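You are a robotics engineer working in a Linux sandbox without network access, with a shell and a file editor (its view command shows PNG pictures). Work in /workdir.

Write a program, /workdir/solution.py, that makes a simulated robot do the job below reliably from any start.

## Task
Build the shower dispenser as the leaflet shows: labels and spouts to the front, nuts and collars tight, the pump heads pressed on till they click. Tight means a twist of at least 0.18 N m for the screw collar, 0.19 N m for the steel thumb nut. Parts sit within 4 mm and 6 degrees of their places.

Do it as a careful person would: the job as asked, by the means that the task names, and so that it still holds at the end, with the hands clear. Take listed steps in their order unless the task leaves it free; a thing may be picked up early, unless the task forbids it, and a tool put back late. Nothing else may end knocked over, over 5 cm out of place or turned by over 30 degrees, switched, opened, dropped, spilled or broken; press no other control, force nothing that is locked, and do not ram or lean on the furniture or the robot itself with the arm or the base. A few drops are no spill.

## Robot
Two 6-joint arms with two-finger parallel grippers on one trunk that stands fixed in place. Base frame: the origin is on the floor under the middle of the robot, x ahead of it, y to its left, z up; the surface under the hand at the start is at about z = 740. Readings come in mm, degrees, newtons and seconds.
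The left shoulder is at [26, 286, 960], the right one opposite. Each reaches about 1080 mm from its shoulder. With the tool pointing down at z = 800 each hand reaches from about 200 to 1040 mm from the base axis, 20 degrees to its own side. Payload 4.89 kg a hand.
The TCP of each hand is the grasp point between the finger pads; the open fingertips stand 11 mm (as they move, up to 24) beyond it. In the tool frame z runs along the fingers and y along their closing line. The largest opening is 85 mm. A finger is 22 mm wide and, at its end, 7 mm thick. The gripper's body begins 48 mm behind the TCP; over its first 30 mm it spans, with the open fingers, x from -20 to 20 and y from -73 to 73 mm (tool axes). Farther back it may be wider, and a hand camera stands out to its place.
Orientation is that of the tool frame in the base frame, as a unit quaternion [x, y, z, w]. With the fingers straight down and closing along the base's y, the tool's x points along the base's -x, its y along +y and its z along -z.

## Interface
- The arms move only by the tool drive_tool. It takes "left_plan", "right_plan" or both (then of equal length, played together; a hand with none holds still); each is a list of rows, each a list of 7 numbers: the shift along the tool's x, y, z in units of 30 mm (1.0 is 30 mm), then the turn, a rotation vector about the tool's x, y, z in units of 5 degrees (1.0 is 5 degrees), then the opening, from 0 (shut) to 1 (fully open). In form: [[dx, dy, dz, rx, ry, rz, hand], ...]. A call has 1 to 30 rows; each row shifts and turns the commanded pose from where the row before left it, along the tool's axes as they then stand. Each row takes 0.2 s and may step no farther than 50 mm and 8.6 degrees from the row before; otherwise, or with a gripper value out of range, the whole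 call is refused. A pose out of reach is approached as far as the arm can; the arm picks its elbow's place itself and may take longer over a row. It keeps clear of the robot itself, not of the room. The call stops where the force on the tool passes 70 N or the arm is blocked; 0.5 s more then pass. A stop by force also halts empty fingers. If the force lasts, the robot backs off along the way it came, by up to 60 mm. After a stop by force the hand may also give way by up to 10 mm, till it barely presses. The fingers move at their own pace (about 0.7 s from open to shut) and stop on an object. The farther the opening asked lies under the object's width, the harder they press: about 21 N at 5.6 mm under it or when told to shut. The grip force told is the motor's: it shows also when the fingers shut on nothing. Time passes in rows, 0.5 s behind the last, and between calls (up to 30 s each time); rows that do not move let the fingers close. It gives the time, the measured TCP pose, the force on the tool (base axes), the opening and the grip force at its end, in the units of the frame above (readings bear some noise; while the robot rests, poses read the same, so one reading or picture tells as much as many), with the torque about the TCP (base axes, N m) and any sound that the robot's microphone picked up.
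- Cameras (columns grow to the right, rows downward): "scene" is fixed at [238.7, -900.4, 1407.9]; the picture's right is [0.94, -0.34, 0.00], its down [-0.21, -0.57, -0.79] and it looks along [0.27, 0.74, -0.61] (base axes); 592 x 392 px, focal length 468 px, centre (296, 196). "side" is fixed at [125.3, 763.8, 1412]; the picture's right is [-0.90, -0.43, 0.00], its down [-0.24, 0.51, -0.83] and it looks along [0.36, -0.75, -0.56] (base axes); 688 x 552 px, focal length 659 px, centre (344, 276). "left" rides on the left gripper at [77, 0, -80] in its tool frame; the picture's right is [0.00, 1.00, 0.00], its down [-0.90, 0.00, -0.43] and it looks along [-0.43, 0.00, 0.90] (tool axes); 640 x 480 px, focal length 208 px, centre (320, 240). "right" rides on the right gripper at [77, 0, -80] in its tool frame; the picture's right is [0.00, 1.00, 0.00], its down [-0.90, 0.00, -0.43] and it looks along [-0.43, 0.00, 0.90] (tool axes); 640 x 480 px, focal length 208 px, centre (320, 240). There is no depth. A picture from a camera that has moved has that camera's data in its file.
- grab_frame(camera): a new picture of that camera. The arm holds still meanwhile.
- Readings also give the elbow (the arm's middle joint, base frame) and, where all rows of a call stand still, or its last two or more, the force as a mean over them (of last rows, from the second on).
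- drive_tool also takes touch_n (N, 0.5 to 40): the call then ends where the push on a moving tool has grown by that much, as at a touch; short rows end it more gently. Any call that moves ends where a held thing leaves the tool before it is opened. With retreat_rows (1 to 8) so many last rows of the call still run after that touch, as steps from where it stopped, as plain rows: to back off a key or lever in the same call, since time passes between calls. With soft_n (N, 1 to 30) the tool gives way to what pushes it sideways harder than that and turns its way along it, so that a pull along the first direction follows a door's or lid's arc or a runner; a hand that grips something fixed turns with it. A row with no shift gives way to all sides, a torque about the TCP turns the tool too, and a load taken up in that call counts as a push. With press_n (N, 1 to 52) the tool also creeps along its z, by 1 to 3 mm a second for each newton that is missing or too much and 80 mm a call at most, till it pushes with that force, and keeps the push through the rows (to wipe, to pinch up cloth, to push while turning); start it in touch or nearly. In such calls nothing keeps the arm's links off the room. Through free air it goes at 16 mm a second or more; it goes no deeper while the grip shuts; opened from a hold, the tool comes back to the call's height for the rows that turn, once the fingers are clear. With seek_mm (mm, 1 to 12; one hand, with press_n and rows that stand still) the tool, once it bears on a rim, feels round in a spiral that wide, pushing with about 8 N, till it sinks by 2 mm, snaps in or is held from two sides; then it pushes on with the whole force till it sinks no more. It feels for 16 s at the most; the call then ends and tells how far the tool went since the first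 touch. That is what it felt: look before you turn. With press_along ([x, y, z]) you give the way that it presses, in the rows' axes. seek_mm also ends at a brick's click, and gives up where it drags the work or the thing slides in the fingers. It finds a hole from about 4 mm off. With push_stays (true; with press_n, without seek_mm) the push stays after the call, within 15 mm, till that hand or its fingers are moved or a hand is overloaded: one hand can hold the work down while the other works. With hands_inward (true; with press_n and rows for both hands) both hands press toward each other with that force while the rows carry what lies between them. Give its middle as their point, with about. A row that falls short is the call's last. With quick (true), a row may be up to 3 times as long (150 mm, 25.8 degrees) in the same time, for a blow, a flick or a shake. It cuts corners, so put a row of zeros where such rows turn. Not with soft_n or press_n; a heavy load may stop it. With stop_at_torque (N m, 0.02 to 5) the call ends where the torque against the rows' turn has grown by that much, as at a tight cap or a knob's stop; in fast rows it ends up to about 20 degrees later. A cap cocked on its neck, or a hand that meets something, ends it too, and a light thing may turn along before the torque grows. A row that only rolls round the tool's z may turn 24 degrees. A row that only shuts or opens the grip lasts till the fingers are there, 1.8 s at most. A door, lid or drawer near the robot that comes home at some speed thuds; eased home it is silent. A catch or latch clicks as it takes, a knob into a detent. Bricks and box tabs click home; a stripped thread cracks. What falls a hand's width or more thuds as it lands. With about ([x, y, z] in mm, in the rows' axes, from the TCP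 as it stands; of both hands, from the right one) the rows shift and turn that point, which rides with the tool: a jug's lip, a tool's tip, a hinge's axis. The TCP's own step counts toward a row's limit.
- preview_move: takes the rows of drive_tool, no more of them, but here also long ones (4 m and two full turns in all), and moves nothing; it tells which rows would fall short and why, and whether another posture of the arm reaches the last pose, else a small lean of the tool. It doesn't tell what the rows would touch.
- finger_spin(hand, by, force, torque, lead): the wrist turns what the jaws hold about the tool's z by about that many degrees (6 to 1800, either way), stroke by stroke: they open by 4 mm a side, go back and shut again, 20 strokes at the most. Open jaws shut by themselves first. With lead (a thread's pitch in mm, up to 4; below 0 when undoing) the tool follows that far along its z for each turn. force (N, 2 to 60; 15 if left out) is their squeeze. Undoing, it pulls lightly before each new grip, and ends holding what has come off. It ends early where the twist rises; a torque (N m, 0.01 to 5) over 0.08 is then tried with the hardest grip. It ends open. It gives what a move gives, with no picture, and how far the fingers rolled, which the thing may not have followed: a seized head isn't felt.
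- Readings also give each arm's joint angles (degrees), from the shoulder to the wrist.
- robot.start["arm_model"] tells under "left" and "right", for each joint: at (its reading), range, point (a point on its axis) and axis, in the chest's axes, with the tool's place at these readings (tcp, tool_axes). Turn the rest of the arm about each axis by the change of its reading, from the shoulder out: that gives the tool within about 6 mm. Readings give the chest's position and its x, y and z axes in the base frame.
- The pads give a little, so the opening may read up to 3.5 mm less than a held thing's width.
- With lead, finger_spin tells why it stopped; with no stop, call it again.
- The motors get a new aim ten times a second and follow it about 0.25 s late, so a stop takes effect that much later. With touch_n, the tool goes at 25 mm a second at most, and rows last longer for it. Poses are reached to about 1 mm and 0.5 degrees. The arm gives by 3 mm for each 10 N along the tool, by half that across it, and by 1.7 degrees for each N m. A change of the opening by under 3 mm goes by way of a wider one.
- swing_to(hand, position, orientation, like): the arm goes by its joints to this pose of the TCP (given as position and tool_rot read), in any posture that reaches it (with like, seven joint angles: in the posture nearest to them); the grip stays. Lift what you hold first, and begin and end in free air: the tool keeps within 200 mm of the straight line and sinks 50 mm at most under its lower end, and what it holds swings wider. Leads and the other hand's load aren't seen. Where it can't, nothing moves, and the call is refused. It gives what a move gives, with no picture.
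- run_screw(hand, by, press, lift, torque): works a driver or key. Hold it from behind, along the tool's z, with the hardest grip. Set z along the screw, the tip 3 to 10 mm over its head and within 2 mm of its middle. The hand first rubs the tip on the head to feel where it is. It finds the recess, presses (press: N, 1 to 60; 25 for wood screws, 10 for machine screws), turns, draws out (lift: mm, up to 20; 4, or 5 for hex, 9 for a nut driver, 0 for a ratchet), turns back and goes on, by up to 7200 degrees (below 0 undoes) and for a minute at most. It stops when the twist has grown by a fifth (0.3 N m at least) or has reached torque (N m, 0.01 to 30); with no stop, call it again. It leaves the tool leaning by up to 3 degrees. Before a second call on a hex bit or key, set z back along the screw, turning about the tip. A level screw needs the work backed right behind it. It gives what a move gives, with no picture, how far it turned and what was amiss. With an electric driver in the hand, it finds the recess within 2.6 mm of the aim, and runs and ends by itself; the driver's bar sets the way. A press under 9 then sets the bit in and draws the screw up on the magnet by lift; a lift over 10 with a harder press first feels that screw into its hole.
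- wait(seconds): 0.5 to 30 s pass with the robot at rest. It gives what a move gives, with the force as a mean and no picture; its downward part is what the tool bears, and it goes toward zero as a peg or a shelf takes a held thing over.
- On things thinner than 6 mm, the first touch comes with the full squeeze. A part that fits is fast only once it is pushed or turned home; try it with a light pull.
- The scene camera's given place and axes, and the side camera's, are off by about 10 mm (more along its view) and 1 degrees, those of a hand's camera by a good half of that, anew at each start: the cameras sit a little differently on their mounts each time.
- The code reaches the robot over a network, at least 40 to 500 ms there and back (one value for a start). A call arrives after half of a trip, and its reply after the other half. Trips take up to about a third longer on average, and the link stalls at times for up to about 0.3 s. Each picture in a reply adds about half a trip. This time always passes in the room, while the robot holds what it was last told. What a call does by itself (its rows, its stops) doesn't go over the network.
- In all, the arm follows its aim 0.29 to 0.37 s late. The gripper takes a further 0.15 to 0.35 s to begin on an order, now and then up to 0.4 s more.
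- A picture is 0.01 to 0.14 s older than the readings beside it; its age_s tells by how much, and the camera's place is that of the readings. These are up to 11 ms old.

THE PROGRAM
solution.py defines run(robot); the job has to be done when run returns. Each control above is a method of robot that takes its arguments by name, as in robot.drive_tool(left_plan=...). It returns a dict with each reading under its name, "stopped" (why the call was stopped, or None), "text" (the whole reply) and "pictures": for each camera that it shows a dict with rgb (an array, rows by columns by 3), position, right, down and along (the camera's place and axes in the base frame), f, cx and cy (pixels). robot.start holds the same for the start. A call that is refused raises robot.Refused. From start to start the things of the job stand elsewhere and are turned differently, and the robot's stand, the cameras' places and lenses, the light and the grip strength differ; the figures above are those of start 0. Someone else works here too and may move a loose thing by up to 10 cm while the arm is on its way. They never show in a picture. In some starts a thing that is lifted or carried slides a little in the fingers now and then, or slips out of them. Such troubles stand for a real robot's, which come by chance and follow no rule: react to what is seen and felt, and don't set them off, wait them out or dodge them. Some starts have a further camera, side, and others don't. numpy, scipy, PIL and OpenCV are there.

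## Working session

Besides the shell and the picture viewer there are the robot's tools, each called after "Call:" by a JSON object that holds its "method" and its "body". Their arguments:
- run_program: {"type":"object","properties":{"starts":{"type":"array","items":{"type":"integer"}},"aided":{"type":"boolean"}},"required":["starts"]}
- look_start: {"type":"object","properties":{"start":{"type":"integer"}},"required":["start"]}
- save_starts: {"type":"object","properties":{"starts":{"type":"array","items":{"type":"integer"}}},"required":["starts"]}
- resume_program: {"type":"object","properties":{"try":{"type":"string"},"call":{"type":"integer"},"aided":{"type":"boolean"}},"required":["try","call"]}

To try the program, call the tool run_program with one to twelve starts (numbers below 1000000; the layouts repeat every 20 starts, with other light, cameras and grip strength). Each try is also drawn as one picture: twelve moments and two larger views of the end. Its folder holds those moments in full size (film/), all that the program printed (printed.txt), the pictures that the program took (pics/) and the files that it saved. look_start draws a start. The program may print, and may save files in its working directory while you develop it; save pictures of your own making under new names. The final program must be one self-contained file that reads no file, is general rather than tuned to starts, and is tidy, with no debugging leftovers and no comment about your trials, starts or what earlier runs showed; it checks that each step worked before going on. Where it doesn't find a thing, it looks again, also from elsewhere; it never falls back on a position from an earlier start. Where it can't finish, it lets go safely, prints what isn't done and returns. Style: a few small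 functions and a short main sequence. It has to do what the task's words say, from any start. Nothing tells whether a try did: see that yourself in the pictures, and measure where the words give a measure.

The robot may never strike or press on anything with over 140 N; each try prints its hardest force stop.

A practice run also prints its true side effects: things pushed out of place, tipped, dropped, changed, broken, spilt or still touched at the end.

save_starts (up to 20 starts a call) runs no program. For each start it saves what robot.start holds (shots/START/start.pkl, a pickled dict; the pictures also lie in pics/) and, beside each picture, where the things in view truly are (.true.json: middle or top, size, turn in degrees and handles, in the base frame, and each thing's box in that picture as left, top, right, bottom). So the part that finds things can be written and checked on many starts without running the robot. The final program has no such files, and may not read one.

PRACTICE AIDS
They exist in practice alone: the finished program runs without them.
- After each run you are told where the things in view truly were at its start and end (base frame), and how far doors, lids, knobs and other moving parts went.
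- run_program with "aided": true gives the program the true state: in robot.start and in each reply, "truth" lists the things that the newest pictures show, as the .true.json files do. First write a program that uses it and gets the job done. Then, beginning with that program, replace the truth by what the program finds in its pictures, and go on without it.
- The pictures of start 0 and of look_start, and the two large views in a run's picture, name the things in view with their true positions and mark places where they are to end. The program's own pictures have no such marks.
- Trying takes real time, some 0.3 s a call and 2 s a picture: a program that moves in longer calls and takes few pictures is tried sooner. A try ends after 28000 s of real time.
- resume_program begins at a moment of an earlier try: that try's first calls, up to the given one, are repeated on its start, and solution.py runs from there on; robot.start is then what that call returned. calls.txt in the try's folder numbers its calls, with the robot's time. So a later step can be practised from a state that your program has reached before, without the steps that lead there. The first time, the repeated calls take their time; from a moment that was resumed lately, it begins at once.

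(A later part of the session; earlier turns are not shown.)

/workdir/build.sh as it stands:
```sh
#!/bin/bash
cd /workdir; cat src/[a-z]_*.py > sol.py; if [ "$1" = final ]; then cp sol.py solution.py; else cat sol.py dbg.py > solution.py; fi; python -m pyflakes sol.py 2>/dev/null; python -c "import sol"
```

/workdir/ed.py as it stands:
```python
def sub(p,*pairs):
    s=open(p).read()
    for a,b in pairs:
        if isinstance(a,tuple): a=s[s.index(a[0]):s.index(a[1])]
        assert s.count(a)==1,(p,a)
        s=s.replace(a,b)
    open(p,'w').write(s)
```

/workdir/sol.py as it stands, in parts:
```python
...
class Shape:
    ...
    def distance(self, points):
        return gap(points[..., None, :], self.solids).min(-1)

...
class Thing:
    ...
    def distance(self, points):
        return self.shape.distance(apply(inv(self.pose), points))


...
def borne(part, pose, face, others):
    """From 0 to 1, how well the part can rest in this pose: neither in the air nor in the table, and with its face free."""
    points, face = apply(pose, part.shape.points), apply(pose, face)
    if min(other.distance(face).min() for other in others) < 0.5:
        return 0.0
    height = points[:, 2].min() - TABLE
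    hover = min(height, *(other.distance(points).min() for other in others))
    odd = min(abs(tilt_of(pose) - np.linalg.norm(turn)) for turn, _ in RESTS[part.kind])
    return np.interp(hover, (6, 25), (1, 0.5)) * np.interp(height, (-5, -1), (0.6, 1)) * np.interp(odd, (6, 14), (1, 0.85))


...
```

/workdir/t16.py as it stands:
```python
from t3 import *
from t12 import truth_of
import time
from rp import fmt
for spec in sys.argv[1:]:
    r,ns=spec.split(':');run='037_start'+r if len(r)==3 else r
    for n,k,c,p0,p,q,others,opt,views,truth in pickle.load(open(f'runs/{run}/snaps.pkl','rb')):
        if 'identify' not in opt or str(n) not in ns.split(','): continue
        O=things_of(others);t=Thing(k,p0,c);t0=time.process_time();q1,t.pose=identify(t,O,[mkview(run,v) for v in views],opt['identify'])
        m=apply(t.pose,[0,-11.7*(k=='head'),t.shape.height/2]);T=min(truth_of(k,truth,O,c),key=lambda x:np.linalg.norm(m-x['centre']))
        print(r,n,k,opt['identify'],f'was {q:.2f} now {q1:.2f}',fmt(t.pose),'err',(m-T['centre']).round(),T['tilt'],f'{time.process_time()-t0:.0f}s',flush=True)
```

View /workdir/v/a.png

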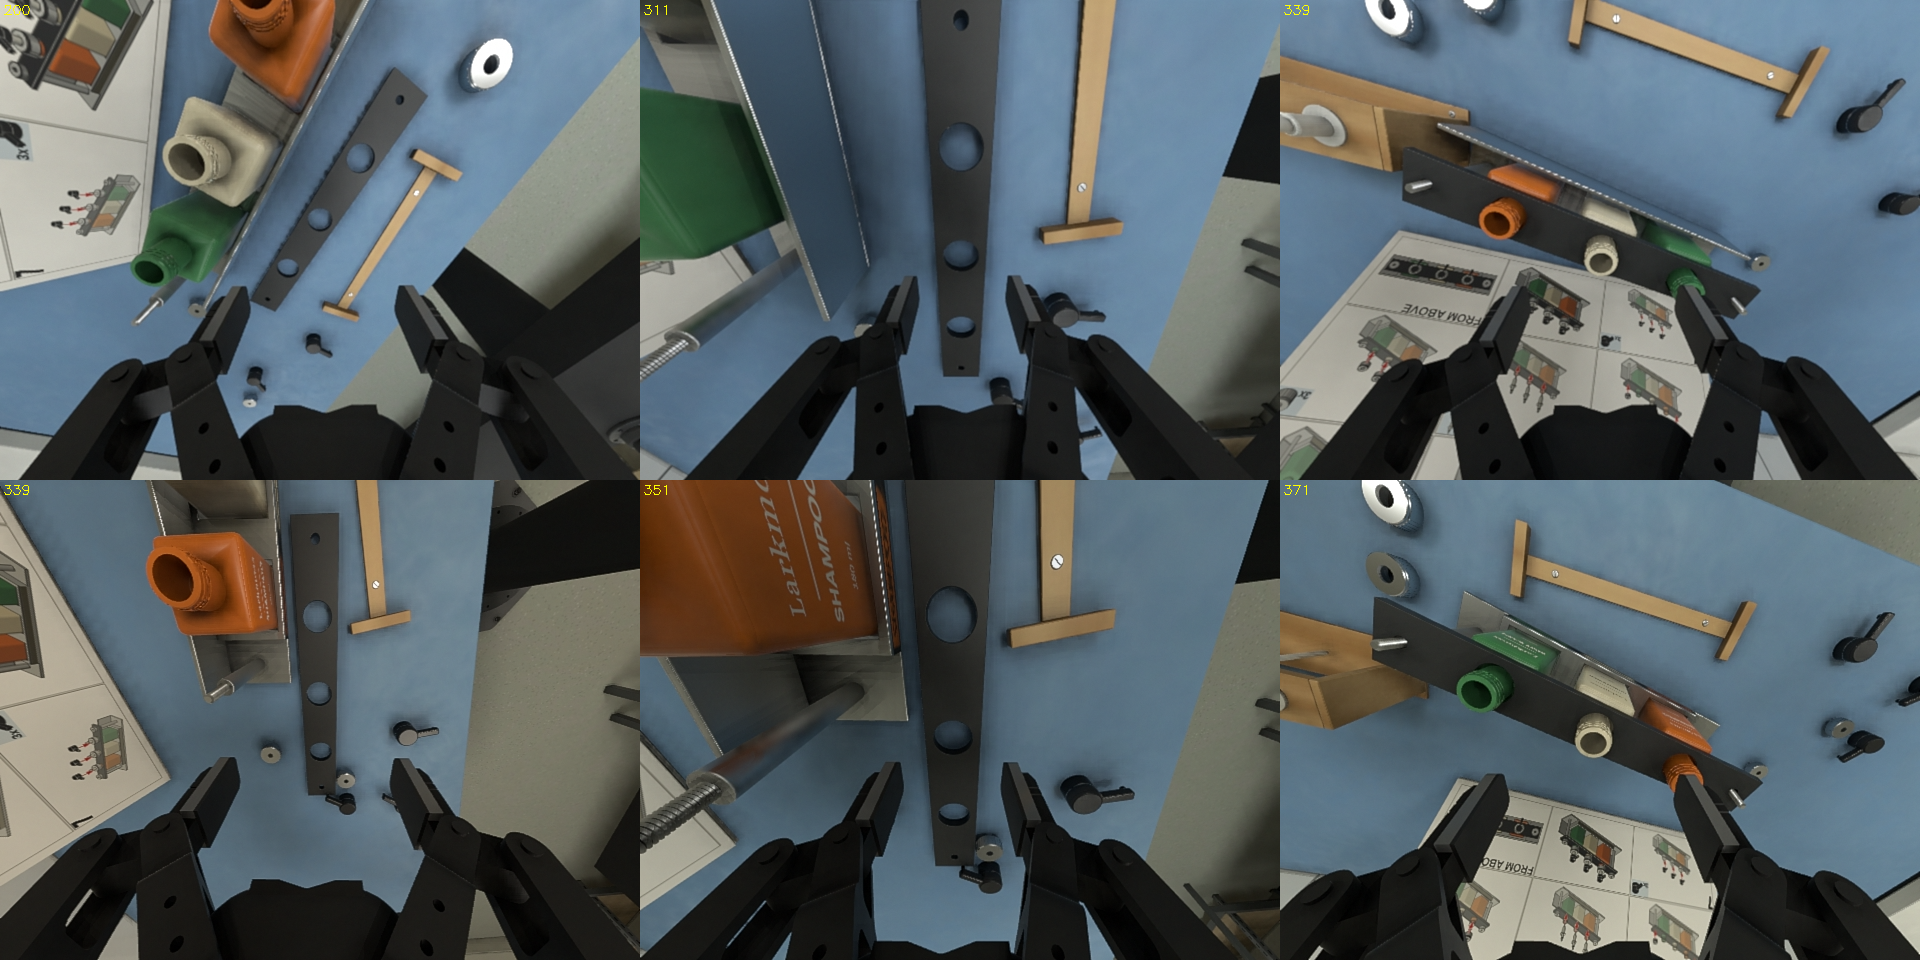

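```bash
cd /workdir; export OMP_NUM_THREADS=1 OPENBLAS_NUM_THREADS=1; python - <<'E'
from ed import sub
sub('src/b_vision.py',("    if min(other.distance(face).min() for other in others) < 0.5:\n","    if np.mean(np.min([other.distance(face) for other in others], 0) < 0.5) > 0.2:\n"))
E
cat src/[a-z]_*.py > sol.py; (python t16.py 038_start426:201,220 417:781 410:365 > o1.txt 2>&1 & python t16.py 419:647 413:236 415:478 411:181 > o2.txt 2>&1; wait); cat o1.txt o2.txt; cat t9.py | head -30
```

```text
038_start426 201 bar 150 was 0.47 now 0.71 (622.9,-9.9,740.9 y86.2 t2.5) err [-0.  0.  1.] 0 25s
038_start426 220 bar 150 was 0.57 now 0.79 (622.9,-10.0,740.5 y86.2 t1.1) err [-0.  0.  1.] 0 24s
417 781 head 150 was 0.61 now 0.60 (663.1,180.4,860.6 y69.1 t176.1) err [ 0. -0.  0.] 180 15s
410 365 nut 30 was 0.72 now 0.68 (704.1,133.5,754.4 y89.7 t172.4) err [-0.  0.  1.] 180 8s
419 647 head 30 was 0.82 now 0.56 (638.3,-6.9,841.8 y-99.4 t3.3) err [-0.  0.  1.] 0 15s
413 236 bar 30 was 0.26 now 0.75 (477.6,-40.3,756.4 y-83.4 t51.7) err [1. 0. 1.] 52 19s
415 478 pump 30 was 0.62 now 0.32 (770.7,-35.7,817.1 y-82.9 t120.1) err [ 6. 10. 38.] 84 13s
411 181 bar 30 was 0.77 now 0.77 (709.4,25.1,740.0 y93.0 t1.5) err [ 0.  0. -0.] 0 19s
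from t6 import *
for pose,ns,reach in ((frame(480,-180,740),(682,684,686),150),(frame(480,-190,740),(689,691,693),30),(frame(520,-250,740),(696,698,700),150),(frame(480,-190,740),(703,705,707),30),(frame(520,0,740),(710,712,714),200),(frame(480,-190,740),(682,684,696),30)):
    part.pose=pose
    V=[view(b,run,n) for n in ns];q,part.pose=identify(part,b.but(part),V,reach);print(ns,round(q,2),fmt(part.middle),fmt(part.pose))
```

```bash
cd /workdir; cp -r src src_038; ./build.sh; cat x3.py >> solution.py; echo "CHANCE = dict(collar=0.3, nut=0.35, head=0.35, bottle=0.2, pump=0.2); STOP = None; CAP = 3000" >> solution.py; python -c "import solution"; rm -f log.txt
```

```text
(no output)
```

Call:
{"method": "run_program", "body": {"starts": [440,441,442,443,444,445,446,447,448,449,455,457], "aided": true}}

```text
start 440: the program ran to its end; ended at 3000 s after 1357 calls; force stops 0; side effects: none; picture: runs/039_start440/film.png
truly, at the start (base frame, mm): dispenser bracket middle [574.0, -76.0, 799.0], turned -100.0 degrees; orange shampoo bottle middle [487.0, 412.0, 796.0], turned -27.0 degrees; pump middle [599.0, -340.0, 809.0], turned -90.0 degrees; cream conditioner bottle middle [715.0, 253.0, 796.0], turned 126.0 degrees; pump middle [599.0, -400.0, 809.0], turned -90.0 degrees; green body wash bottle middle [837.0, 77.0, 796.0], turned 8.0 degrees; pump middle [599.0, -460.0, 809.0], turned -90.0 degrees; lock bar middle [464.0, -100.0, 756.0], turned -90.0 degrees; screw collar middle [422.0, -319.0, 749.0], turned -62.0 degrees; pump head middle [427.0, 134.0, 750.0], turned -89.0 degrees; screw collar middle [544.0, -436.0, 749.0], turned -85.0 degrees; pump head middle [476.0, 184.0, 750.0], turned -110.0 degrees; screw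 collar middle [456.0, -501.0, 749.0], turned -122.0 degrees; pump head middle [497.0, 254.0, 750.0], turned -75.0 degrees; steel thumb nut middle [524.0, 130.0, 747.0], turned -73.0 degrees; steel thumb nut middle [557.0, 234.0, 747.0], turned 7.0 degrees
truly, at the end (base frame, mm): dispenser bracket middle [574.0, -75.0, 799.0], turned -100.0 degrees; orange shampoo bottle middle [585.0, 2.0, 804.0], turned -99.0 degrees; pump middle [572.0, -74.0, 830.0], turned -70.0 degrees; cream conditioner bottle middle [572.0, -74.0, 804.0], turned -99.0 degrees; pump middle [586.0, 2.0, 830.0], turned -59.0 degrees; green body wash bottle middle [558.0, -152.0, 804.0], turned -100.0 degrees; pump middle [558.0, -151.0, 830.0], turned -53.0 degrees; lock bar middle [571.0, -75.0, 837.0], turned -100.0 degrees; screw collar middle [585.0, 2.0, 857.0], turned -81.0 degrees; pump head middle [719.0, 51.0, 750.0], turned 150.0 degrees; screw collar middle [558.0, -152.0, 857.0], turned -88.0 degrees; pump head middle [476.0, 184.0, 750.0], turned -110.0 degrees; screw collar middle [572.0, -74.0, 857.0], turned -84.0 degrees; pump head middle [574.0, 5.0, 891.0], turned -100.0 degrees; steel thumb nut middle [595.0, 60.0, 848.0], turned -123.0 degrees; steel thumb nut middle [548.0, -210.0, 848.0], turned -52.0 degrees
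Trouble: the bottle was let fall.
Trouble: the bottle has left the fingers.
Trouble: the collar was let fall.
Trouble: no hand can bring the collar to its place.
Trouble: the collar has left the fingers.
Trouble: the collar was let fall.
Trouble: the head was let fall.
Trouble: the fingers have missed the head.
Trouble: the fingers have missed the head.
Trouble: the fingers have missed the head.
ine 1202, in set_down
    let_go(arm, part, opening)
    ~~~~~~^^^^^^^^^^^^^^^^^^^^
  File "solution.py", line 1170, in let_go
    arm.move(raised(arm.pose, overlap(part, arm.pose) + 25), step=15)
    ~~~~~~~~^^^^^^^^^^^^^^^^^^^^^^^^^^^^^^^^^^^^^^^^^^^^^^^^^^^^^^^^^
  File "solution.py", line 703, in move
    reply = self.drive([inv(a) @ b for a, b in zip(poses, poses[1:])], **options)
  File "solution.py", line 1590, in _dropping
    if _S['t'] > CAP: raise RuntimeError('time cap of the test')
                      ^^^^^^^^^^^^^^^^^^^^^^^^^^^^^^^^^^^^^^^^^^
RuntimeError: time cap of the test

start 441: the program ran to its end; ended at 2428 s after 1030 calls; force stops 0; side effects: none; picture: runs/039_start441/film.png
truly, at the start (base frame, mm): dispenser bracket middle [623.0, 47.0, 799.0], turned 104.0 degrees; orange shampoo bottle middle [663.0, 324.0, 796.0], turned -179.0 degrees; pump middle [649.0, -190.0, 809.0], turned -90.0 degrees; cream conditioner bottle middle [818.0, 514.0, 796.0], turned 170.0 degrees; pump middle [649.0, -250.0, 809.0], turned -90.0 degrees; green body wash bottle middle [705.0, 479.0, 796.0], turned 58.0 degrees; pump middle [649.0, -310.0, 809.0], turned -90.0 degrees; lock bar middle [514.0, 50.0, 756.0], turned -90.0 degrees; screw collar middle [459.0, -118.0, 749.0], turned -81.0 degrees; pump head middle [577.0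, 330.0, 750.0], turned -129.0 degrees; screw collar middle [523.0, -254.0, 749.0], turned -96.0 degrees; pump head middle [511.0, 274.0, 750.0], turned -88.0 degrees; screw collar middle [507.0, -324.0, 749.0], turned -118.0 degrees; pump head middle [558.0, 494.0, 750.0], turned -100.0 degrees; steel thumb nut middle [584.0, 258.0, 747.0], turned -72.0 degrees; steel thumb nut middle [565.0, 419.0, 747.0], turned -113.0 degrees
truly, at the end (base frame, mm): dispenser bracket middle [622.0, 47.0, 799.0], turned 104.0 degrees; orange shampoo bottle middle [644.0, -28.0, 804.0], turned 105.0 degrees; pump middle [624.0, 47.0, 830.0], turned -70.0 degrees; cream conditioner bottle middle [625.0, 47.0, 804.0], turned 106.0 degrees; pump middle [605.0, 123.0, 830.0], turned -11.0 degrees; green body wash bottle middle [606.0, 124.0, 804.0], turned 104.0 degrees; pump middle [643.0, -29.0, 830.0], turned -69.0 degrees; lock bar middle [624.0, 48.0, 837.0], turned -76.0 degrees; screw collar middle [606.0, 124.0, 857.0], turned -63.0 degrees; pump head middle [636.0, 50.0, 891.0], turned 104.0 degrees; screw collar middle [625.0, 47.0, 857.0], turned -82.0 degrees; pump head middle [655.0, -26.0, 891.0], turned 105.0 degrees; screw collar middle [644.0, -28.0, 857.0], turned -90.0 degrees; pump head middle [617.0, 126.0, 891.0], turned 104.0 degrees; steel thumb nut middle [591.0, 180.0, 848.0], turned -67.0 degrees; steel thumb nut middle [658.0, -86.0, 848.0], turned 121.0 degrees
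Trouble: the bottle was let fall.
Trouble: the nut was let fall.
Trouble: the nut was let fall.
Trouble: the fingers have missed the nut.
Trouble: the pump was let fall.
Trouble: the pump has left the fingers.
Trouble: no hand can get at the pump.
Trouble: no hand can get at the pump.
The dispenser is built.

start 442: the program ran to its end; ended at 1827 s after 861 calls; force stops 0; side effects: none; picture: runs/039_start442/film.png
truly, at the start (base frame, mm): dispenser bracket middle [616.0, -61.0, 799.0], turned -102.0 degrees; orange shampoo bottle middle [731.0, 54.0, 796.0], turned 32.0 degrees; pump middle [649.0, -290.0, 809.0], turned -90.0 degrees; cream conditioner bottle middle [687.0, 274.0, 796.0], turned -11.0 degrees; pump middle [649.0, -350.0, 809.0], turned -90.0 degrees; green body wash bottle middle [809.0, 287.0, 796.0], turned -121.0 degrees; pump middle [649.0, -410.0, 809.0], turned -90.0 degrees; lock bar middle [511.0, -48.0, 756.0], turned -89.0 degrees; screw collar middle [502.0, -262.0, 749.0], turned -101.0 degrees; pump head middle [484.0, 189.0, 750.0], turned -89.0 degrees; screw collar middle [556.0, -270.0, 749.0], turned -88.0 degrees; pump head middle [591.0, 283.0, 750.0], turned 49.0 degrees; screw collar middle [509.0, -412.0, 749.0], turned 12.0 degrees; pump head middle [513.0, 297.0, 750.0], turned 48.0 degrees; steel thumb nut middle [580.0, 228.0, 747.0], turned -99.0 degrees; steel thumb nut middle [664.0, 184.0, 747.0], turned -114.0 degrees
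truly, at the end (base frame, mm): dispenser bracket middle [615.0, -61.0, 799.0], turned -102.0 degrees; orange shampoo bottle middle [629.0, 16.0, 804.0], turned -100.0 degrees; pump middle [614.0, -60.0, 830.0], turned 136.0 degrees; cream conditioner bottle middle [613.0, -61.0, 804.0], turned -100.0 degrees; pump middle [629.0, 15.0, 830.0], turned -93.0 degrees; green body wash bottle middle [597.0, -137.0, 804.0], turned -102.0 degrees; pump middle [597.0, -137.0, 830.0], turned -57.0 degrees; lock bar middle [613.0, -61.0, 837.0], turned -102.0 degrees; screw collar middle [613.0, -61.0, 857.0], turned -95.0 degrees; pump head middle [617.0, 18.0, 891.0], turned -102.0 degrees; screw collar middle [597.0, -137.0, 857.0], turned -106.0 degrees; pump head middle [585.0, -135.0, 891.0], turned -102.0 degrees; screw collar middle [629.0, 16.0, 857.0], turned 55.0 degrees; pump head middle [602.0, -58.0, 891.0], turned -101.0 degrees; steel thumb nut middle [586.0, -195.0, 848.0], turned -176.0 degrees; steel thumb nut middle [641.0, 74.0, 848.0], turned -171.0 degrees
Trouble: the nut was let fall.
Trouble: the pump was let fall.
Trouble: the pump was let fall.
Trouble: the collar was let fall.
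The dispenser is built.

start 443: the program ran to its end; ended at 1667 s after 669 calls; force stops 0; side effects: none; picture: runs/039_start443/film.png
truly, at the start (base frame, mm): dispenser bracket middle [620.0, -44.0, 799.0], turned -83.0 degrees; orange shampoo bottle middle [786.0, 254.0, 796.0], turned -111.0 degrees; pump middle [649.0, -340.0, 809.0], turned -90.0 degrees; cream conditioner bottle middle [693.0, 176.0, 796.0], turned -127.0 degrees; pump middle [649.0, -400.0, 809.0], turned -90.0 degrees; green body wash bottle middle [500.0, 351.0, 796.0], turned -33.0 degrees; pump middle [649.0, -460.0, 809.0], turned -90.0 degrees; lock bar middle [514.0, -100.0, 756.0], turned -90.0 degrees; screw collar middle [551.0, -302.0, 749.0], turned 174.0 degrees; pump head middle [474.0, 99.0, 750.0], turned -74.0 degrees; screw collar middle [593.0, -379.0, 749.0], turned -112.0 degrees; pump head middle [510.0, 179.0, 750.0], turned -86.0 degrees; screw collar middle [508.0, -431.0, 749.0], turned -155.0 degrees; pump head middle [615.0, 227.0, 750.0], turned 41.0 degrees; steel thumb nut middle [617.0, 169.0, 747.0], turned -89.0 degrees; steel thumb nut middle [697.0, 268.0, 747.0], turned -4.0 degrees
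truly, at the end (base frame, mm): dispenser bracket middle [620.0, -44.0, 799.0], turned -83.0 degrees; orange shampoo bottle middle [608.0, 33.0, 804.0], turned -83.0 degrees; pump middle [618.0, -44.0, 830.0], turned -58.0 degrees; cream conditioner bottle middle [617.0, -43.0, 804.0], turned -83.0 degrees; pump middle [607.0, 32.0, 830.0], turned -54.0 degrees; green body wash bottle middle [626.0, -122.0, 804.0], turned -82.0 degrees; pump middle [649.0, -348.0, 848.0], turned -32.0 degrees; lock bar middle [617.0, -44.0, 837.0], turned -83.0 degrees; screw collar middle [551.0, -302.0, 749.0], turned 174.0 degrees; pump head middle [474.0, 99.0, 750.0], turned -74.0 degrees; screw collar middle [593.0, -379.0, 749.0], turned -112.0 degrees; pump head middle [510.0, 179.0, 750.0], turned -86.0 degrees; screw collar middle [508.0, -431.0, 749.0], turned -155.0 degrees; pump head middle [615.0, 227.0, 750.0], turned 41.0 degrees; steel thumb nut middle [634.0, -180.0, 848.0], turned -156.0 degrees; steel thumb nut middle [602.0, 92.0, 848.0], turned -121.0 degrees
Trouble: the bottle was let fall.
Trouble: the bottle was let fall.
Trouble: the nut was let fall.
Trouble: the pump was let fall.
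The dispenser is not finished: a pump could not be fitted. Still to fit: pump, collar, collar, collar, head, head, head.

start 444: the program ran to its end; ended at 1258 s after 454 calls; force stops 0; side effects: none; picture: runs/039_start444/film.png
truly, at the start (base frame, mm): dispenser bracket middle [639.0, -145.0, 799.0], turned 81.0 degrees; orange shampoo bottle middle [750.0, 177.0, 796.0], turned -11.0 degrees; pump middle [599.0, -340.0, 809.0], turned -90.0 degrees; cream conditioner bottle middle [627.0, 212.0, 796.0], turned -102.0 degrees; pump middle [599.0, -400.0, 809.0], turned -90.0 degrees; green body wash bottle middle [585.0, 104.0, 796.0], turned 179.0 degrees; pump middle [599.0, -460.0, 809.0], turned -90.0 degrees; lock bar middle [464.0, -100.0, 756.0], turned -90.0 degrees; screw collar middle [477.0, -291.0, 749.0], turned 86.0 degrees; pump head middle [463.0, 87.0, 750.0], turned -103.0 degrees; screw collar middle [512.0, -361.0, 749.0], turned -97.0 degrees; pump head middle [527.0, 208.0, 750.0], turned -132.0 degrees; screw collar middle [430.0, -406.0, 749.0], turned -8.0 degrees; pump head middle [437.0, 304.0, 750.0], turned -73.0 degrees; steel thumb nut middle [652.0, 84.0, 747.0], turned -171.0 degrees; steel thumb nut middle [522.0, 278.0, 747.0], turned -81.0 degrees
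truly, at the end (base frame, mm): dispenser bracket middle [639.0, -145.0, 799.0], turned 81.0 degrees; orange shampoo bottle middle [628.0, -222.0, 804.0], turned 81.0 degrees; pump middle [629.0, -223.0, 830.0], turned -107.0 degrees; cream conditioner bottle middle [640.0, -145.0, 804.0], turned 82.0 degrees; pump middle [652.0, -69.0, 830.0], turned -64.0 degrees; green body wash bottle middle [653.0, -68.0, 804.0], turned 82.0 degrees; pump middle [599.0, -460.0, 809.0], turned -90.0 degrees; lock bar middle [642.0, -144.0, 837.0], turned -99.0 degrees; screw collar middle [477.0, -291.0, 749.0], turned 86.0 degrees; pump head middle [463.0, 87.0, 750.0], turned -103.0 degrees; screw collar middle [512.0, -361.0, 749.0], turned -97.0 degrees; pump head middle [527.0, 208.0, 750.0], turned -132.0 degrees; screw collar middle [430.0, -406.0, 749.0], turned -8.0 degrees; pump head middle [437.0, 304.0, 750.0], turned -73.0 degrees; steel thumb nut middle [620.0, -280.0, 848.0], turned 138.0 degrees; steel thumb nut middle [662.0, -9.0, 848.0], turned -134.0 degrees
Trouble: the pump was let fall.
The dispenser is not finished: a pump could not be fitted. Still to fit: pump, pump, collar, collar, collar, head, head, head.

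start 445: the program ran to its end; ended at 2346 s after 1175 calls; force stops 0; side effects: none; picture: runs/039_start445/film.png
truly, at the start (base frame, mm): dispenser bracket middle [631.0, 147.0, 799.0], turned 90.0 degrees; orange shampoo bottle middle [754.0, 522.0, 796.0], turned -159.0 degrees; pump middle [699.0, -140.0, 809.0], turned -90.0 degrees; cream conditioner bottle middle [737.0, 180.0, 796.0], turned 177.0 degrees; pump middle [699.0, -200.0, 809.0], turned -90.0 degrees; green body wash bottle middle [939.0, 285.0, 796.0], turned -1.0 degrees; pump middle [699.0, -260.0, 809.0], turned -90.0 degrees; lock bar middle [564.0, 100.0, 756.0], turned -90.0 degrees; screw collar middle [552.0, -114.0, 749.0], turned -3.0 degrees; pump head middle [628.0, 349.0, 750.0], turned -96.0 degrees; screw collar middle [633.0, -58.0, 749.0], turned -112.0 degrees; pump head middle [526.0, 295.0, 750.0], turned -58.0 degrees; screw collar middle [552.0, -326.0, 749.0], turned 78.0 degrees; pump head middle [671.0, 487.0, 750.0], turned -112.0 degrees; steel thumb nut middle [743.0, 348.0, 747.0], turned -33.0 degrees; steel thumb nut middle [681.0, 426.0, 747.0], turned -117.0 degrees
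truly, at the end (base frame, mm): dispenser bracket middle [672.0, 139.0, 799.0], turned 87.0 degrees; orange shampoo bottle middle [670.0, 60.0, 804.0], turned 88.0 degrees; pump middle [675.0, 138.0, 830.0], turned -82.0 degrees; cream conditioner bottle middle [674.0, 139.0, 804.0], turned 89.0 degrees; pump middle [679.0, 215.0, 830.0], turned -63.0 degrees; green body wash bottle middle [678.0, 215.0, 804.0], turned 87.0 degrees; pump middle [671.0, 60.0, 830.0], turned -70.0 degrees; lock bar middle [674.0, 139.0, 837.0], turned -93.0 degrees; screw collar middle [674.0, 139.0, 857.0], turned 9.0 degrees; pump head middle [683.0, 60.0, 891.0], turned 87.0 degrees; screw collar middle [670.0, 60.0, 857.0], turned -76.0 degrees; pump head middle [687.0, 138.0, 891.0], turned 87.0 degrees; screw collar middle [678.0, 215.0, 857.0], turned 112.0 degrees; pump head middle [838.0, -16.0, 750.0], turned -114.0 degrees; steel thumb nut middle [667.0, 2.0, 848.0], turned -81.0 degrees; steel thumb nut middle [681.0, 275.0, 848.0], turned 168.0 degrees
Trouble: the bottle was let fall.
Trouble: the collar has left the fingers.
Trouble: the head was let fall.
Trouble: the head was let fall.
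Trouble: the head is not seen where it was.
Trouble: the fingers have missed the head.
Trouble: the fingers have missed the head.
The dispenser is not finished: not all spouts are seen to point to the front. Still to fit: nothing.

start 446: the program ran to its end; ended at 1670 s after 775 calls; force stops 0; side effects: none; picture: runs/039_start446/film.png
truly, at the start (base frame, mm): dispenser bracket middle [718.0, 4.0, 799.0], turned 87.0 degrees; orange shampoo bottle middle [896.0, 173.0, 796.0], turned -110.0 degrees; pump middle [699.0, -340.0, 809.0], turned -90.0 degrees; cream conditioner bottle middle [569.0, 381.0, 796.0], turned 28.0 degrees; pump middle [699.0, -400.0, 809.0], turned -90.0 degrees; green body wash bottle middle [816.0, 311.0, 796.0], turned 2.0 degrees; pump middle [699.0, -460.0, 809.0], turned -90.0 degrees; lock bar middle [564.0, -100.0, 756.0], turned -90.0 degrees; screw collar middle [631.0, -292.0, 749.0], turned 56.0 degrees; pump head middle [531.0, 119.0, 750.0], turned -60.0 degrees; screw collar middle [518.0, -375.0, 749.0], turned -142.0 degrees; pump head middle [655.0, 266.0, 750.0], turned -84.0 degrees; screw collar middle [600.0, -519.0, 749.0], turned -73.0 degrees; pump head middle [578.0, 208.0, 750.0], turned 124.0 degrees; steel thumb nut middle [630.0, 140.0, 747.0], turned 115.0 degrees; steel thumb nut middle [724.0, 235.0, 747.0], turned -121.0 degrees
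truly, at the end (base frame, mm): dispenser bracket middle [718.0, 4.0, 799.0], turned 87.0 degrees; orange shampoo bottle middle [716.0, -74.0, 804.0], turned 87.0 degrees; pump middle [721.0, 3.0, 830.0], turned -52.0 degrees; cream conditioner bottle middle [721.0, 4.0, 804.0], turned 87.0 degrees; pump middle [724.0, 81.0, 830.0], turned -47.0 degrees; green body wash bottle middle [725.0, 82.0, 804.0], turned 89.0 degrees; pump middle [716.0, -74.0, 830.0], turned -63.0 degrees; lock bar middle [720.0, 5.0, 837.0], turned -93.0 degrees; screw collar middle [716.0, -74.0, 857.0], turned 60.0 degrees; pump head middle [732.0, 3.0, 891.0], turned 86.0 degrees; screw collar middle [725.0, 82.0, 857.0], turned -113.0 degrees; pump head middle [736.0, 81.0, 891.0], turned 87.0 degrees; screw collar middle [721.0, 4.0, 857.0], turned -29.0 degrees; pump head middle [728.0, -74.0, 891.0], turned 87.0 degrees; steel thumb nut middle [712.0, -133.0, 848.0], turned 80.0 degrees; steel thumb nut middle [728.0, 141.0, 848.0], turned 176.0 degrees
Trouble: the head was let fall.
The dispenser is built.

start 447: the program ran to its end; ended at 1662 s after 536 calls; force stops 6, the hardest at 74 N; side effects: none; picture: runs/039_start447/film.png
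truly, at the start (base frame, mm): dispenser bracket middle [632.0, 12.0, 799.0], turned -94.0 degrees; orange shampoo bottle middle [594.0, 547.0, 796.0], turned -34.0 degrees; pump middle [649.0, -190.0, 809.0], turned -90.0 degrees; cream conditioner bottle middle [665.0, 227.0, 796.0], turned -126.0 degrees; pump middle [649.0, -250.0, 809.0], turned -90.0 degrees; green body wash bottle middle [758.0, 183.0, 796.0], turned 146.0 degrees; pump middle [649.0, -310.0, 809.0], turned -90.0 degrees; lock bar middle [514.0, 50.0, 756.0], turned -90.0 degrees; screw collar middle [491.0, -182.0, 749.0], turned -89.0 degrees; pump head middle [481.0, 244.0, 750.0], turned -90.0 degrees; screw collar middle [544.0, -260.0, 749.0], turned -115.0 degrees; pump head middle [592.0, 319.0, 750.0], turned -69.0 degrees; screw collar middle [464.0, -351.0, 749.0], turned -79.0 degrees; pump head middle [479.0, 357.0, 750.0], turned -85.0 degrees; steel thumb nut middle [666.0, 311.0, 747.0], turned -67.0 degrees; steel thumb nut middle [683.0, 418.0, 747.0], turned -104.0 degrees
truly, at the end (base frame, mm): dispenser bracket middle [631.0, 12.0, 799.0], turned -94.0 degrees; orange shampoo bottle middle [634.0, 91.0, 804.0], turned -94.0 degrees; pump middle [691.0, -194.0, 749.0], turned -8.0 degrees; cream conditioner bottle middle [628.0, 13.0, 804.0], turned -94.0 degrees; pump middle [632.0, 91.0, 830.0], turned -67.0 degrees; green body wash bottle middle [624.0, -65.0, 804.0], turned -92.0 degrees; pump middle [649.0, -310.0, 809.0], turned -90.0 degrees; lock bar middle [628.0, 13.0, 837.0], turned -94.0 degrees; screw collar middle [491.0, -182.0, 749.0], turned -89.0 degrees; pump head middle [481.0, 244.0, 750.0], turned -90.0 degrees; screw collar middle [544.0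, -260.0, 749.0], turned -115.0 degrees; pump head middle [592.0, 319.0, 750.0], turned -69.0 degrees; screw collar middle [464.0, -351.0, 749.0], turned -79.0 degrees; pump head middle [479.0, 357.0, 750.0], turned -85.0 degrees; steel thumb nut middle [620.0, -124.0, 848.0], turned -133.0 degrees; steel thumb nut middle [638.0, 149.0, 848.0], turned -164.0 degrees
Trouble: the pump was let fall.
Trouble: the right arm fell short: stopped in row 2 (right hand): the force on the tool passed its limit at 70 N (the readings are from after the stop); the commanded pose is now the measured one.
Trouble: the right arm fell short: stopped in row 2 (right hand): the force on the tool passed its limit at 74 N (the readings are from after the stop); the commanded pose is now the measured one.
Trouble: the right arm fell short: stopped in row 2 (right hand): the force on the tool passed its limit at 71 N (the readings are from after the stop); the commanded pose is now the measured one.
Trouble: the right arm fell short: stopped in row 2 (right hand): the force on the tool passed its limit at 72 N (the readings are from after the stop); the commanded pose is now the measured one.
Trouble: the right arm fell short: stopped in row 2 (right hand): the force on the tool passed its limit at 70 N (the readings are from after the stop); the commanded pose is now the measured one.
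Trouble: the right arm fell short: None.
Trouble: the right arm fell short: stopped in row 2 (right hand): the force on the tool passed its limit at 70 N (the readings are from after the stop); the commanded pose is now the measured one.
The dispenser is not finished: a pump could not be fitted. Still to fit: pump, pump, collar, collar, collar, head, head, head.

start 448: the program ran to its end; ended at 1453 s after 577 calls; force stops 0; side effects: none; picture: runs/039_start448/film.png
truly, at the start (base frame, mm): dispenser bracket middle [678.0, 12.0, 799.0], turned -83.0 degrees; orange shampoo bottle middle [713.0, 289.0, 796.0], turned -9.0 degrees; pump middle [599.0, -190.0, 809.0], turned -90.0 degrees; cream conditioner bottle middle [754.0, 442.0, 796.0], turned -23.0 degrees; pump middle [599.0, -250.0, 809.0], turned -90.0 degrees; green body wash bottle middle [574.0, 75.0, 796.0], turned -3.0 degrees; pump middle [599.0, -310.0, 809.0], turned -90.0 degrees; lock bar middle [465.0, 49.0, 756.0], turned -89.0 degrees; screw collar middle [497.0, -192.0, 749.0], turned -97.0 degrees; pump head middle [502.0, 250.0, 750.0], turned -80.0 degrees; screw collar middle [482.0, -255.0, 749.0], turned 78.0 degrees; pump head middle [470.0, 339.0, 750.0], turned -82.0 degrees; screw collar middle [424.0, -247.0, 749.0], turned 89.0 degrees; pump head middle [582.0, 424.0, 750.0], turned -140.0 degrees; steel thumb nut middle [652.0, 336.0, 747.0], turned -98.0 degrees; steel thumb nut middle [566.0, 260.0, 747.0], turned -62.0 degrees
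truly, at the end (base frame, mm): dispenser bracket middle [677.0, 12.0, 799.0], turned -83.0 degrees; orange shampoo bottle middle [665.0, 90.0, 804.0], turned -83.0 degrees; pump middle [599.0, -190.0, 809.0], turned -90.0 degrees; cream conditioner bottle middle [675.0, 11.0, 804.0], turned -82.0 degrees; pump middle [664.0, 89.0, 830.0], turned -56.0 degrees; green body wash bottle middle [685.0, -65.0, 804.0], turned -82.0 degrees; pump middle [654.0, -188.0, 749.0], turned -147.0 degrees; lock bar middle [675.0, 12.0, 837.0], turned -83.0 degrees; screw collar middle [497.0, -192.0, 749.0], turned -97.0 degrees; pump head middle [502.0, 250.0, 750.0], turned -80.0 degrees; screw collar middle [482.0, -255.0, 749.0], turned 78.0 degrees; pump head middle [470.0, 339.0, 750.0], turned -82.0 degrees; screw collar middle [424.0, -247.0, 749.0], turned 89.0 degrees; pump head middle [582.0, 424.0, 750.0], turned -140.0 degrees; steel thumb nut middle [658.0, 148.0, 848.0], turned -136.0 degrees; steel thumb nut middle [692.0, -124.0, 848.0], turned -123.0 degrees
Trouble: the bottle was let fall.
Trouble: the fingers have missed the nut.
Trouble: the pump was let fall.
Trouble: no hand can get at the pump.
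Trouble: no hand can get at the pump.
Trouble: no hand can get at the pump.
Trouble: no hand can get at the pump.
Trouble: no hand can get at the pump.
Trouble: no hand can get at the pump.
Trouble: no hand can get at the pump.
The dispenser is not finished: a pump could not be fitted. Still to fit: pump, pump, collar, collar, collar, head, head, head.

start 449: the program ran to its end; ended at 1826 s after 818 calls; force stops 0; side effects: none; picture: runs/039_start449/film.png
truly, at the start (base frame, mm): dispenser bracket middle [608.0, -40.0, 799.0], turned -87.0 degrees; orange shampoo bottle middle [614.0, 201.0, 796.0], turned 0.0 degrees; pump middle [649.0, -240.0, 809.0], turned -90.0 degrees; cream conditioner bottle middle [732.0, 125.0, 796.0], turned -64.0 degrees; pump middle [649.0, -300.0, 809.0], turned -90.0 degrees; green body wash bottle middle [527.0, 486.0, 796.0], turned -166.0 degrees; pump middle [649.0, -360.0, 809.0], turned -90.0 degrees; lock bar middle [514.0, 0.0, 756.0], turned -90.0 degrees; screw collar middle [450.0, -126.0, 749.0], turned -86.0 degrees; pump head middle [499.0, 199.0, 750.0], turned -109.0 degrees; screw collar middle [551.0, -280.0, 749.0], turned -51.0 degrees; pump head middle [511.0, 258.0, 750.0], turned -66.0 degrees; screw collar middle [482.0, -352.0, 749.0], turned -130.0 degrees; pump head middle [620.0, 431.0, 750.0], turned 116.0 degrees; steel thumb nut middle [651.0, 291.0, 747.0], turned 48.0 degrees; steel thumb nut middle [711.0, 230.0, 747.0], turned -111.0 degrees
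truly, at the end (base frame, mm): dispenser bracket middle [621.0, -39.0, 799.0], turned -87.0 degrees; orange shampoo bottle middle [615.0, 39.0, 804.0], turned -86.0 degrees; pump middle [619.0, -39.0, 830.0], turned -76.0 degrees; cream conditioner bottle middle [619.0, -39.0, 804.0], turned -85.0 degrees; pump middle [615.0, 39.0, 830.0], turned -73.0 degrees; green body wash bottle middle [624.0, -117.0, 804.0], turned -86.0 degrees; pump middle [624.0, -118.0, 830.0], turned -58.0 degrees; lock bar middle [620.0, -38.0, 837.0], turned -87.0 degrees; screw collar middle [624.0, -117.0, 857.0], turned -101.0 degrees; pump head middle [612.0, -118.0, 891.0], turned -88.0 degrees; screw collar middle [619.0, -39.0, 857.0], turned -54.0 degrees; pump head middle [608.0, -40.0, 891.0], turned -86.0 degrees; screw collar middle [615.0, 39.0, 857.0], turned -100.0 degrees; pump head middle [603.0, 38.0, 891.0], turned -87.0 degrees; steel thumb nut middle [628.0, -176.0, 848.0], turned -22.0 degrees; steel thumb nut middle [611.0, 98.0, 848.0], turned -156.0 degrees
Trouble: the bottle was let fall.
Trouble: the head was let fall.
The dispenser is built.

start 455: the program ran to its end; ended at 2380 s after 794 calls; force stops 0; side effects: none; picture: runs/039_start455/film.png
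truly, at the start (base frame, mm): dispenser bracket middle [587.0, -43.0, 799.0], turned 96.0 degrees; orange shampoo bottle middle [629.0, 443.0, 796.0], turned -154.0 degrees; pump middle [599.0, -240.0, 809.0], turned -90.0 degrees; cream conditioner bottle middle [838.0, 220.0, 796.0], turned 27.0 degrees; pump middle [599.0, -300.0, 809.0], turned -90.0 degrees; green body wash bottle middle [545.0, 476.0, 796.0], turned -179.0 degrees; pump middle [599.0, -360.0, 809.0], turned -90.0 degrees; lock bar middle [464.0, 0.0, 756.0], turned -90.0 degrees; screw collar middle [403.0, -221.0, 749.0], turned -85.0 degrees; pump head middle [588.0, 211.0, 750.0], turned -60.0 degrees; screw collar middle [473.0, -283.0, 749.0], turned 7.0 degrees; pump head middle [445.0, 279.0, 750.0], turned -77.0 degrees; screw collar middle [424.0, -381.0, 749.0], turned -68.0 degrees; pump head middle [503.0, 421.0, 750.0], turned -93.0 degrees; steel thumb nut middle [518.0, 220.0, 747.0], turned -73.0 degrees; steel thumb nut middle [571.0, 376.0, 747.0], turned -106.0 degrees
truly, at the end (base frame, mm): dispenser bracket middle [587.0, -43.0, 799.0], turned 96.0 degrees; orange shampoo bottle middle [598.0, -120.0, 804.0], turned 96.0 degrees; pump middle [598.0, -167.0, 861.0], turned -133.0 degrees; cream conditioner bottle middle [588.0, -43.0, 804.0], turned 96.0 degrees; pump middle [581.0, 35.0, 830.0], turned -56.0 degrees; green body wash bottle middle [580.0, 35.0, 804.0], turned 94.0 degrees; pump middle [599.0, -360.0, 809.0], turned -90.0 degrees; lock bar middle [589.0, -44.0, 837.0], turned -84.0 degrees; screw collar middle [403.0, -221.0, 749.0], turned -85.0 degrees; pump head middle [588.0, 211.0, 750.0], turned -60.0 degrees; screw collar middle [473.0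, -283.0, 749.0], turned 7.0 degrees; pump head middle [445.0, 279.0, 750.0], turned -77.0 degrees; screw collar middle [424.0, -381.0, 749.0], turned -68.0 degrees; pump head middle [503.0, 421.0, 750.0], turned -93.0 degrees; steel thumb nut middle [574.0, 93.0, 848.0], turned -106.0 degrees; steel thumb nut middle [604.0, -179.0, 848.0], turned 169.0 degrees
Trouble: the pump was let fall.
Trouble: the fingers have missed the pump.
The dispenser is not finished: a pump could not be fitted. Still to fit: pump, pump, collar, collar, collar, head, head, head.

start 457: the program ran to its end; ended at 1778 s after 852 calls; force stops 0; side effects: none; picture: runs/039_start457/film.png
truly, at the start (base frame, mm): dispenser bracket middle [656.0, 70.0, 799.0], turned 85.0 degrees; orange shampoo bottle middle [547.0, 223.0, 796.0], turned 174.0 degrees; pump middle [599.0, -190.0, 809.0], turned -90.0 degrees; cream conditioner bottle middle [598.0, 352.0, 796.0], turned 109.0 degrees; pump middle [599.0, -250.0, 809.0], turned -90.0 degrees; green body wash bottle middle [621.0, 509.0, 796.0], turned 46.0 degrees; pump middle [599.0, -310.0, 809.0], turned -90.0 degrees; lock bar middle [464.0, 50.0, 756.0], turned -90.0 degrees; screw collar middle [527.0, -40.0, 749.0], turned -86.0 degrees; pump head middle [445.0, 285.0, 750.0], turned -109.0 degrees; screw collar middle [448.0, -206.0, 749.0], turned -105.0 degrees; pump head middle [477.0, 366.0, 750.0], turned -108.0 degrees; screw collar middle [443.0, -281.0, 749.0], turned -81.0 degrees; pump head middle [448.0, 470.0, 750.0], turned -107.0 degrees; steel thumb nut middle [613.0, 268.0, 747.0], turned -94.0 degrees; steel thumb nut middle [662.0, 392.0, 747.0], turned -72.0 degrees
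truly, at the end (base frame, mm): dispenser bracket middle [655.0, 71.0, 799.0], turned 85.0 degrees; orange shampoo bottle middle [651.0, -8.0, 804.0], turned 87.0 degrees; pump middle [652.0, -8.0, 830.0], turned -81.0 degrees; cream conditioner bottle middle [657.0, 70.0, 804.0], turned 86.0 degrees; pump middle [663.0, 148.0, 830.0], turned -37.0 degrees; green body wash bottle middle [663.0, 149.0, 804.0], turned 84.0 degrees; pump middle [656.0, 70.0, 830.0], turned -61.0 degrees; lock bar middle [657.0, 69.0, 837.0], turned -95.0 degrees; screw collar middle [651.0, -8.0, 857.0], turned -97.0 degrees; pump head middle [675.0, 147.0, 891.0], turned 86.0 degrees; screw collar middle [657.0, 70.0, 857.0], turned -4.0 degrees; pump head middle [663.0, -9.0, 891.0], turned 86.0 degrees; screw collar middle [663.0, 149.0, 857.0], turned -71.0 degrees; pump head middle [668.0, 69.0, 891.0], turned 85.0 degrees; steel thumb nut middle [668.0, 207.0, 848.0], turned 154.0 degrees; steel thumb nut middle [646.0, -66.0, 848.0], turned -149.0 degrees
Trouble: the collar was let fall.
Trouble: the collar was let fall.
The dispenser is built.
```

```bash
cd /workdir; for r in 447 448; do echo "=== $r"; sed -n '/DROP pump/,$p' runs/039_start$r/log.txt | grep -v "spot_assembly\|spot nut\|spot head\|spot collar" | cut -c1-230 | head -32; done
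```

```text
=== 447
[909 #327] DROP pump (642.6,18.3,921.3 y-79.2 t0.0)
[909 #327] PRINT Trouble: the pump was let fall.
[909 #327] recover 
[909 #327] find pump
[930 #338] identify pump 150 q 0.21 (743.9,-134.5,775.1 y172.9 t98.2)  err[-6.7, 66.8, 17.5] Tyaw -8.0 Ttilt 84
[959 #347] identify pump 150 q 0.26 (490.2,-52.7,760.1 y-7.3 t61.3)  err[-89.0, -150.8, -40.7] Tyaw -67.0 Ttilt 0
[987 #353] identify pump 30 q 0.24 (488.4,-55.2,756.0 y-0.2 t69.2)  err[-86.9, -146.4, -52.4] Tyaw -67.0 Ttilt 0
[1017 #361] identify pump 150 q 0.27 (869.7,-109.1,781.7 y101.5 t96.9)  err[166.7, 143.9, 25.4] Tyaw -8.0 Ttilt 84
[1045 #368] identify pump 30 q 0.33 (866.2,-23.0,758.6 y-90.6 t68.3)  err[174.5, 114.6, 32.0] Tyaw -8.0 Ttilt 84
[1076 #378] identify pump 150 q 0.20 (413.6,396.2,741.3 y-92.0 t83.9)  err[-220.5, 244.9, -82.3] Tyaw -67.0 Ttilt 0
[1106 #385] identify pump 150 q 0.30 (840.3,60.2,755.7 y81.6 t88.3)  err[217.2, 29.2, -72.5] Tyaw -67.0 Ttilt 0
[1134 #392] identify pump 30 q 0.33 (842.8,85.3,770.3 y79.8 t89.0)  err[221.5, 54.1, -58.5] Tyaw -67.0 Ttilt 0
[1170 #403] identify pump 150 q 0.21 (413.3,-392.3,741.2 y91.7 t83.1)  err[-237.5, -22.0, -60.6] Tyaw -90.0 Ttilt 0
[1200 #410] identify pump 150 q 0.67 (692.5,-134.2,744.5 y-91.9 t85.4)  err[-0.5, -0.7, 0.4] Tyaw -8.0 Ttilt 84
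[1225 #416] identify pump 30 q 0.61 (692.5,-134.4,744.1 y-91.9 t85.0)  err[-0.6, -0.8, 0.5] Tyaw -8.0 Ttilt 84
[1239 #418] spot pump r12 True sc 0.01 q 0.87 (691.7,-134.7,744.1 y-91.3 t85.0) err[-0.8, -1.2, 0.5] Tyaw -8.0 Ttilt 84
[1239 #418] spot pump r12 True sc 0.7 q 0.74 (648.7,-310.6,748.0 y-84.7 t0.0) err[-0.3, -0.6, -0.3] Tyaw -90.0 Ttilt 0
[1239 #418] relay 
[1239 #418] grasp right (-21.5,-0.0,110.5 y-0.0 t90.0) w12 hand (688.8,-242.9,775.2 y-91.3 t174.9) twist -97
[1249 #420]     r  {} [690.5, -243.2, 858.5] F [-3.0, -0.7, 5.2] w 24.1 stops so far: 1, the hardest at 70 N | stopped in row 2 (right hand): the force on the tool passed its limit at 70 N (the readings are from after the stop); t
[1249 #420] PRINT Trouble: the right arm fell short: stopped in row 2 (right hand): the force on the tool passed its limit at 70 N (the readings are from after the stop); the commanded pose is now the measured one.
[1249 #420] recover 
[1251 #421]     r  {} [689.7, -243.1, 860.1] F [1.3, 0.8, 0.1] w 30.1 stops so far: 1, the hardest at 70 N
[1253 #422]     r  {} [689.7, -244.0, 949.5] F [-0.7, 0.0, -0.7] w 30.1 stops so far: 1, the hardest at 70 N
[1253 #422] find pump
[1256 #423]     r  {} [691.0, -195.1, 932.7] F [-0.1, 0.1, 0.5] w 84.4 stops so far: 1, the hardest at 70 N
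[1260 #425]     r  {} [690.5, -194.4, 928.4] F [0.0, -0.9, -0.5] w 84.4 stops so far: 1, the hardest at 70 N
[1264 #427]     r  {} [689.9, -195.8, 929.0] F [0.0, 0.2, -0.1] w 84.4 stops so far: 1, the hardest at 70 N
[1264 #428] identify pump 150 q 0.66 (692.3,-134.4,744.6 y-91.2 t85.1)  err[-0.6, -0.9, 0.8] Tyaw -8.0 Ttilt 84
[1281 #429]     r  {} [690.0, -196.1, 891.8] F [0.1, 0.2, 0.3] w 84.4 stops so far: 1, the hardest at 70 N
[1285 #431]     r  {} [690.3, -194.3, 888.8] F [-0.5, 0.7, -0.3] w 84.4 stops so far: 1, the hardest at 70 N
[1290 #433]     r  {} [690.1, -194.0, 889.5] F [-1.0, 0.6, -0.2] w 84.4 stops so far: 1, the hardest at 70 N
=== 448
[1088 #454] DROP pump (642.9,-144.3,891.4 y-77.9 t0.0)
[1088 #454] PRINT Trouble: the pump was let fall.
[1088 #454] recover 
[1088 #454] find pump
[1097 #460] identify pump 150 q 0.75 (684.3,-240.9,743.8 y119.6 t85.0)  err[-0.0, -0.6, 0.2] Tyaw -147.0 Ttilt 84
[1121 #467] identify pump 30 q 0.66 (685.6,-242.8,742.0 y120.2 t83.8)  err[1.3, -2.6, -0.4] Tyaw -147.0 Ttilt 84
[1134 #469] spot pump r12 True sc 0.02 q 0.72 (685.5,-242.6,742.0 y120.2 t83.8) err[1.2, -2.4, -0.4] Tyaw -147.0 Ttilt 84
[1134 #469] spot pump r12 True sc 0.78 q 0.86 (598.7,-189.9,748.0 y-84.7 t0.0) err[-0.3, 0.1, -0.3] Tyaw -90.0 Ttilt 0
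[1134 #469] relay 
[1134 #469] drag 
[1134 #469] PRINT Trouble: no hand can get at the pump.
[1134 #469] recover 
[1139 #471] find pump
[1148 #477] identify pump 150 q 0.71 (685.3,-242.6,741.7 y120.1 t83.4)  err[1.0, -2.4, -0.4] Tyaw -147.0 Ttilt 84
[1170 #484] identify pump 30 q 0.66 (685.7,-242.8,742.1 y120.2 t83.9)  err[1.2, -2.7, -0.4] Tyaw -147.0 Ttilt 84
[1183 #486] spot pump r12 True sc 0.02 q 0.71 (685.7,-242.6,742.1 y120.0 t83.9) err[1.3, -2.4, -0.4] Tyaw -147.0 Ttilt 84
[1183 #486] spot pump r12 True sc 0.79 q 0.83 (598.7,-189.8,748.0 y-84.2 t0.0) err[-0.3, 0.2, -0.3] Tyaw -90.0 Ttilt 0
[1183 #486] relay 
[1183 #486] drag 
[1183 #486] PRINT Trouble: no hand can get at the pump.
[1183 #486] recover 
[1187 #488] find pump
[1197 #494] identify pump 150 q 0.70 (685.2,-242.6,742.1 y120.1 t83.4)  err[1.0, -2.4, 0.0] Tyaw -147.0 Ttilt 84
[1220 #501] identify pump 30 q 0.67 (685.8,-242.9,742.5 y119.0 t83.8)  err[1.4, -2.8, 0.1] Tyaw -147.0 Ttilt 84
[1234 #503] spot pump r12 True sc 0.02 q 0.78 (685.4,-242.0,742.5 y119.1 t83.8) err[1.0, -1.9, 0.1] Tyaw -147.0 Ttilt 84
[1234 #503] spot pump r12 True sc 0.76 q 0.85 (598.9,-189.7,748.0 y-85.5 t0.0) err[-0.1, 0.3, -0.3] Tyaw -90.0 Ttilt 0
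[1234 #503] relay 
[1234 #503] drag 
[1234 #503] PRINT Trouble: no hand can get at the pump.
[1234 #503] recover 
[1240 #505] find pump
[1250 #511] identify pump 150 q 0.68 (684.8,-241.6,742.5 y117.3 t83.5)  err[0.6, -1.4, 0.4] Tyaw -147.0 Ttilt 84
```

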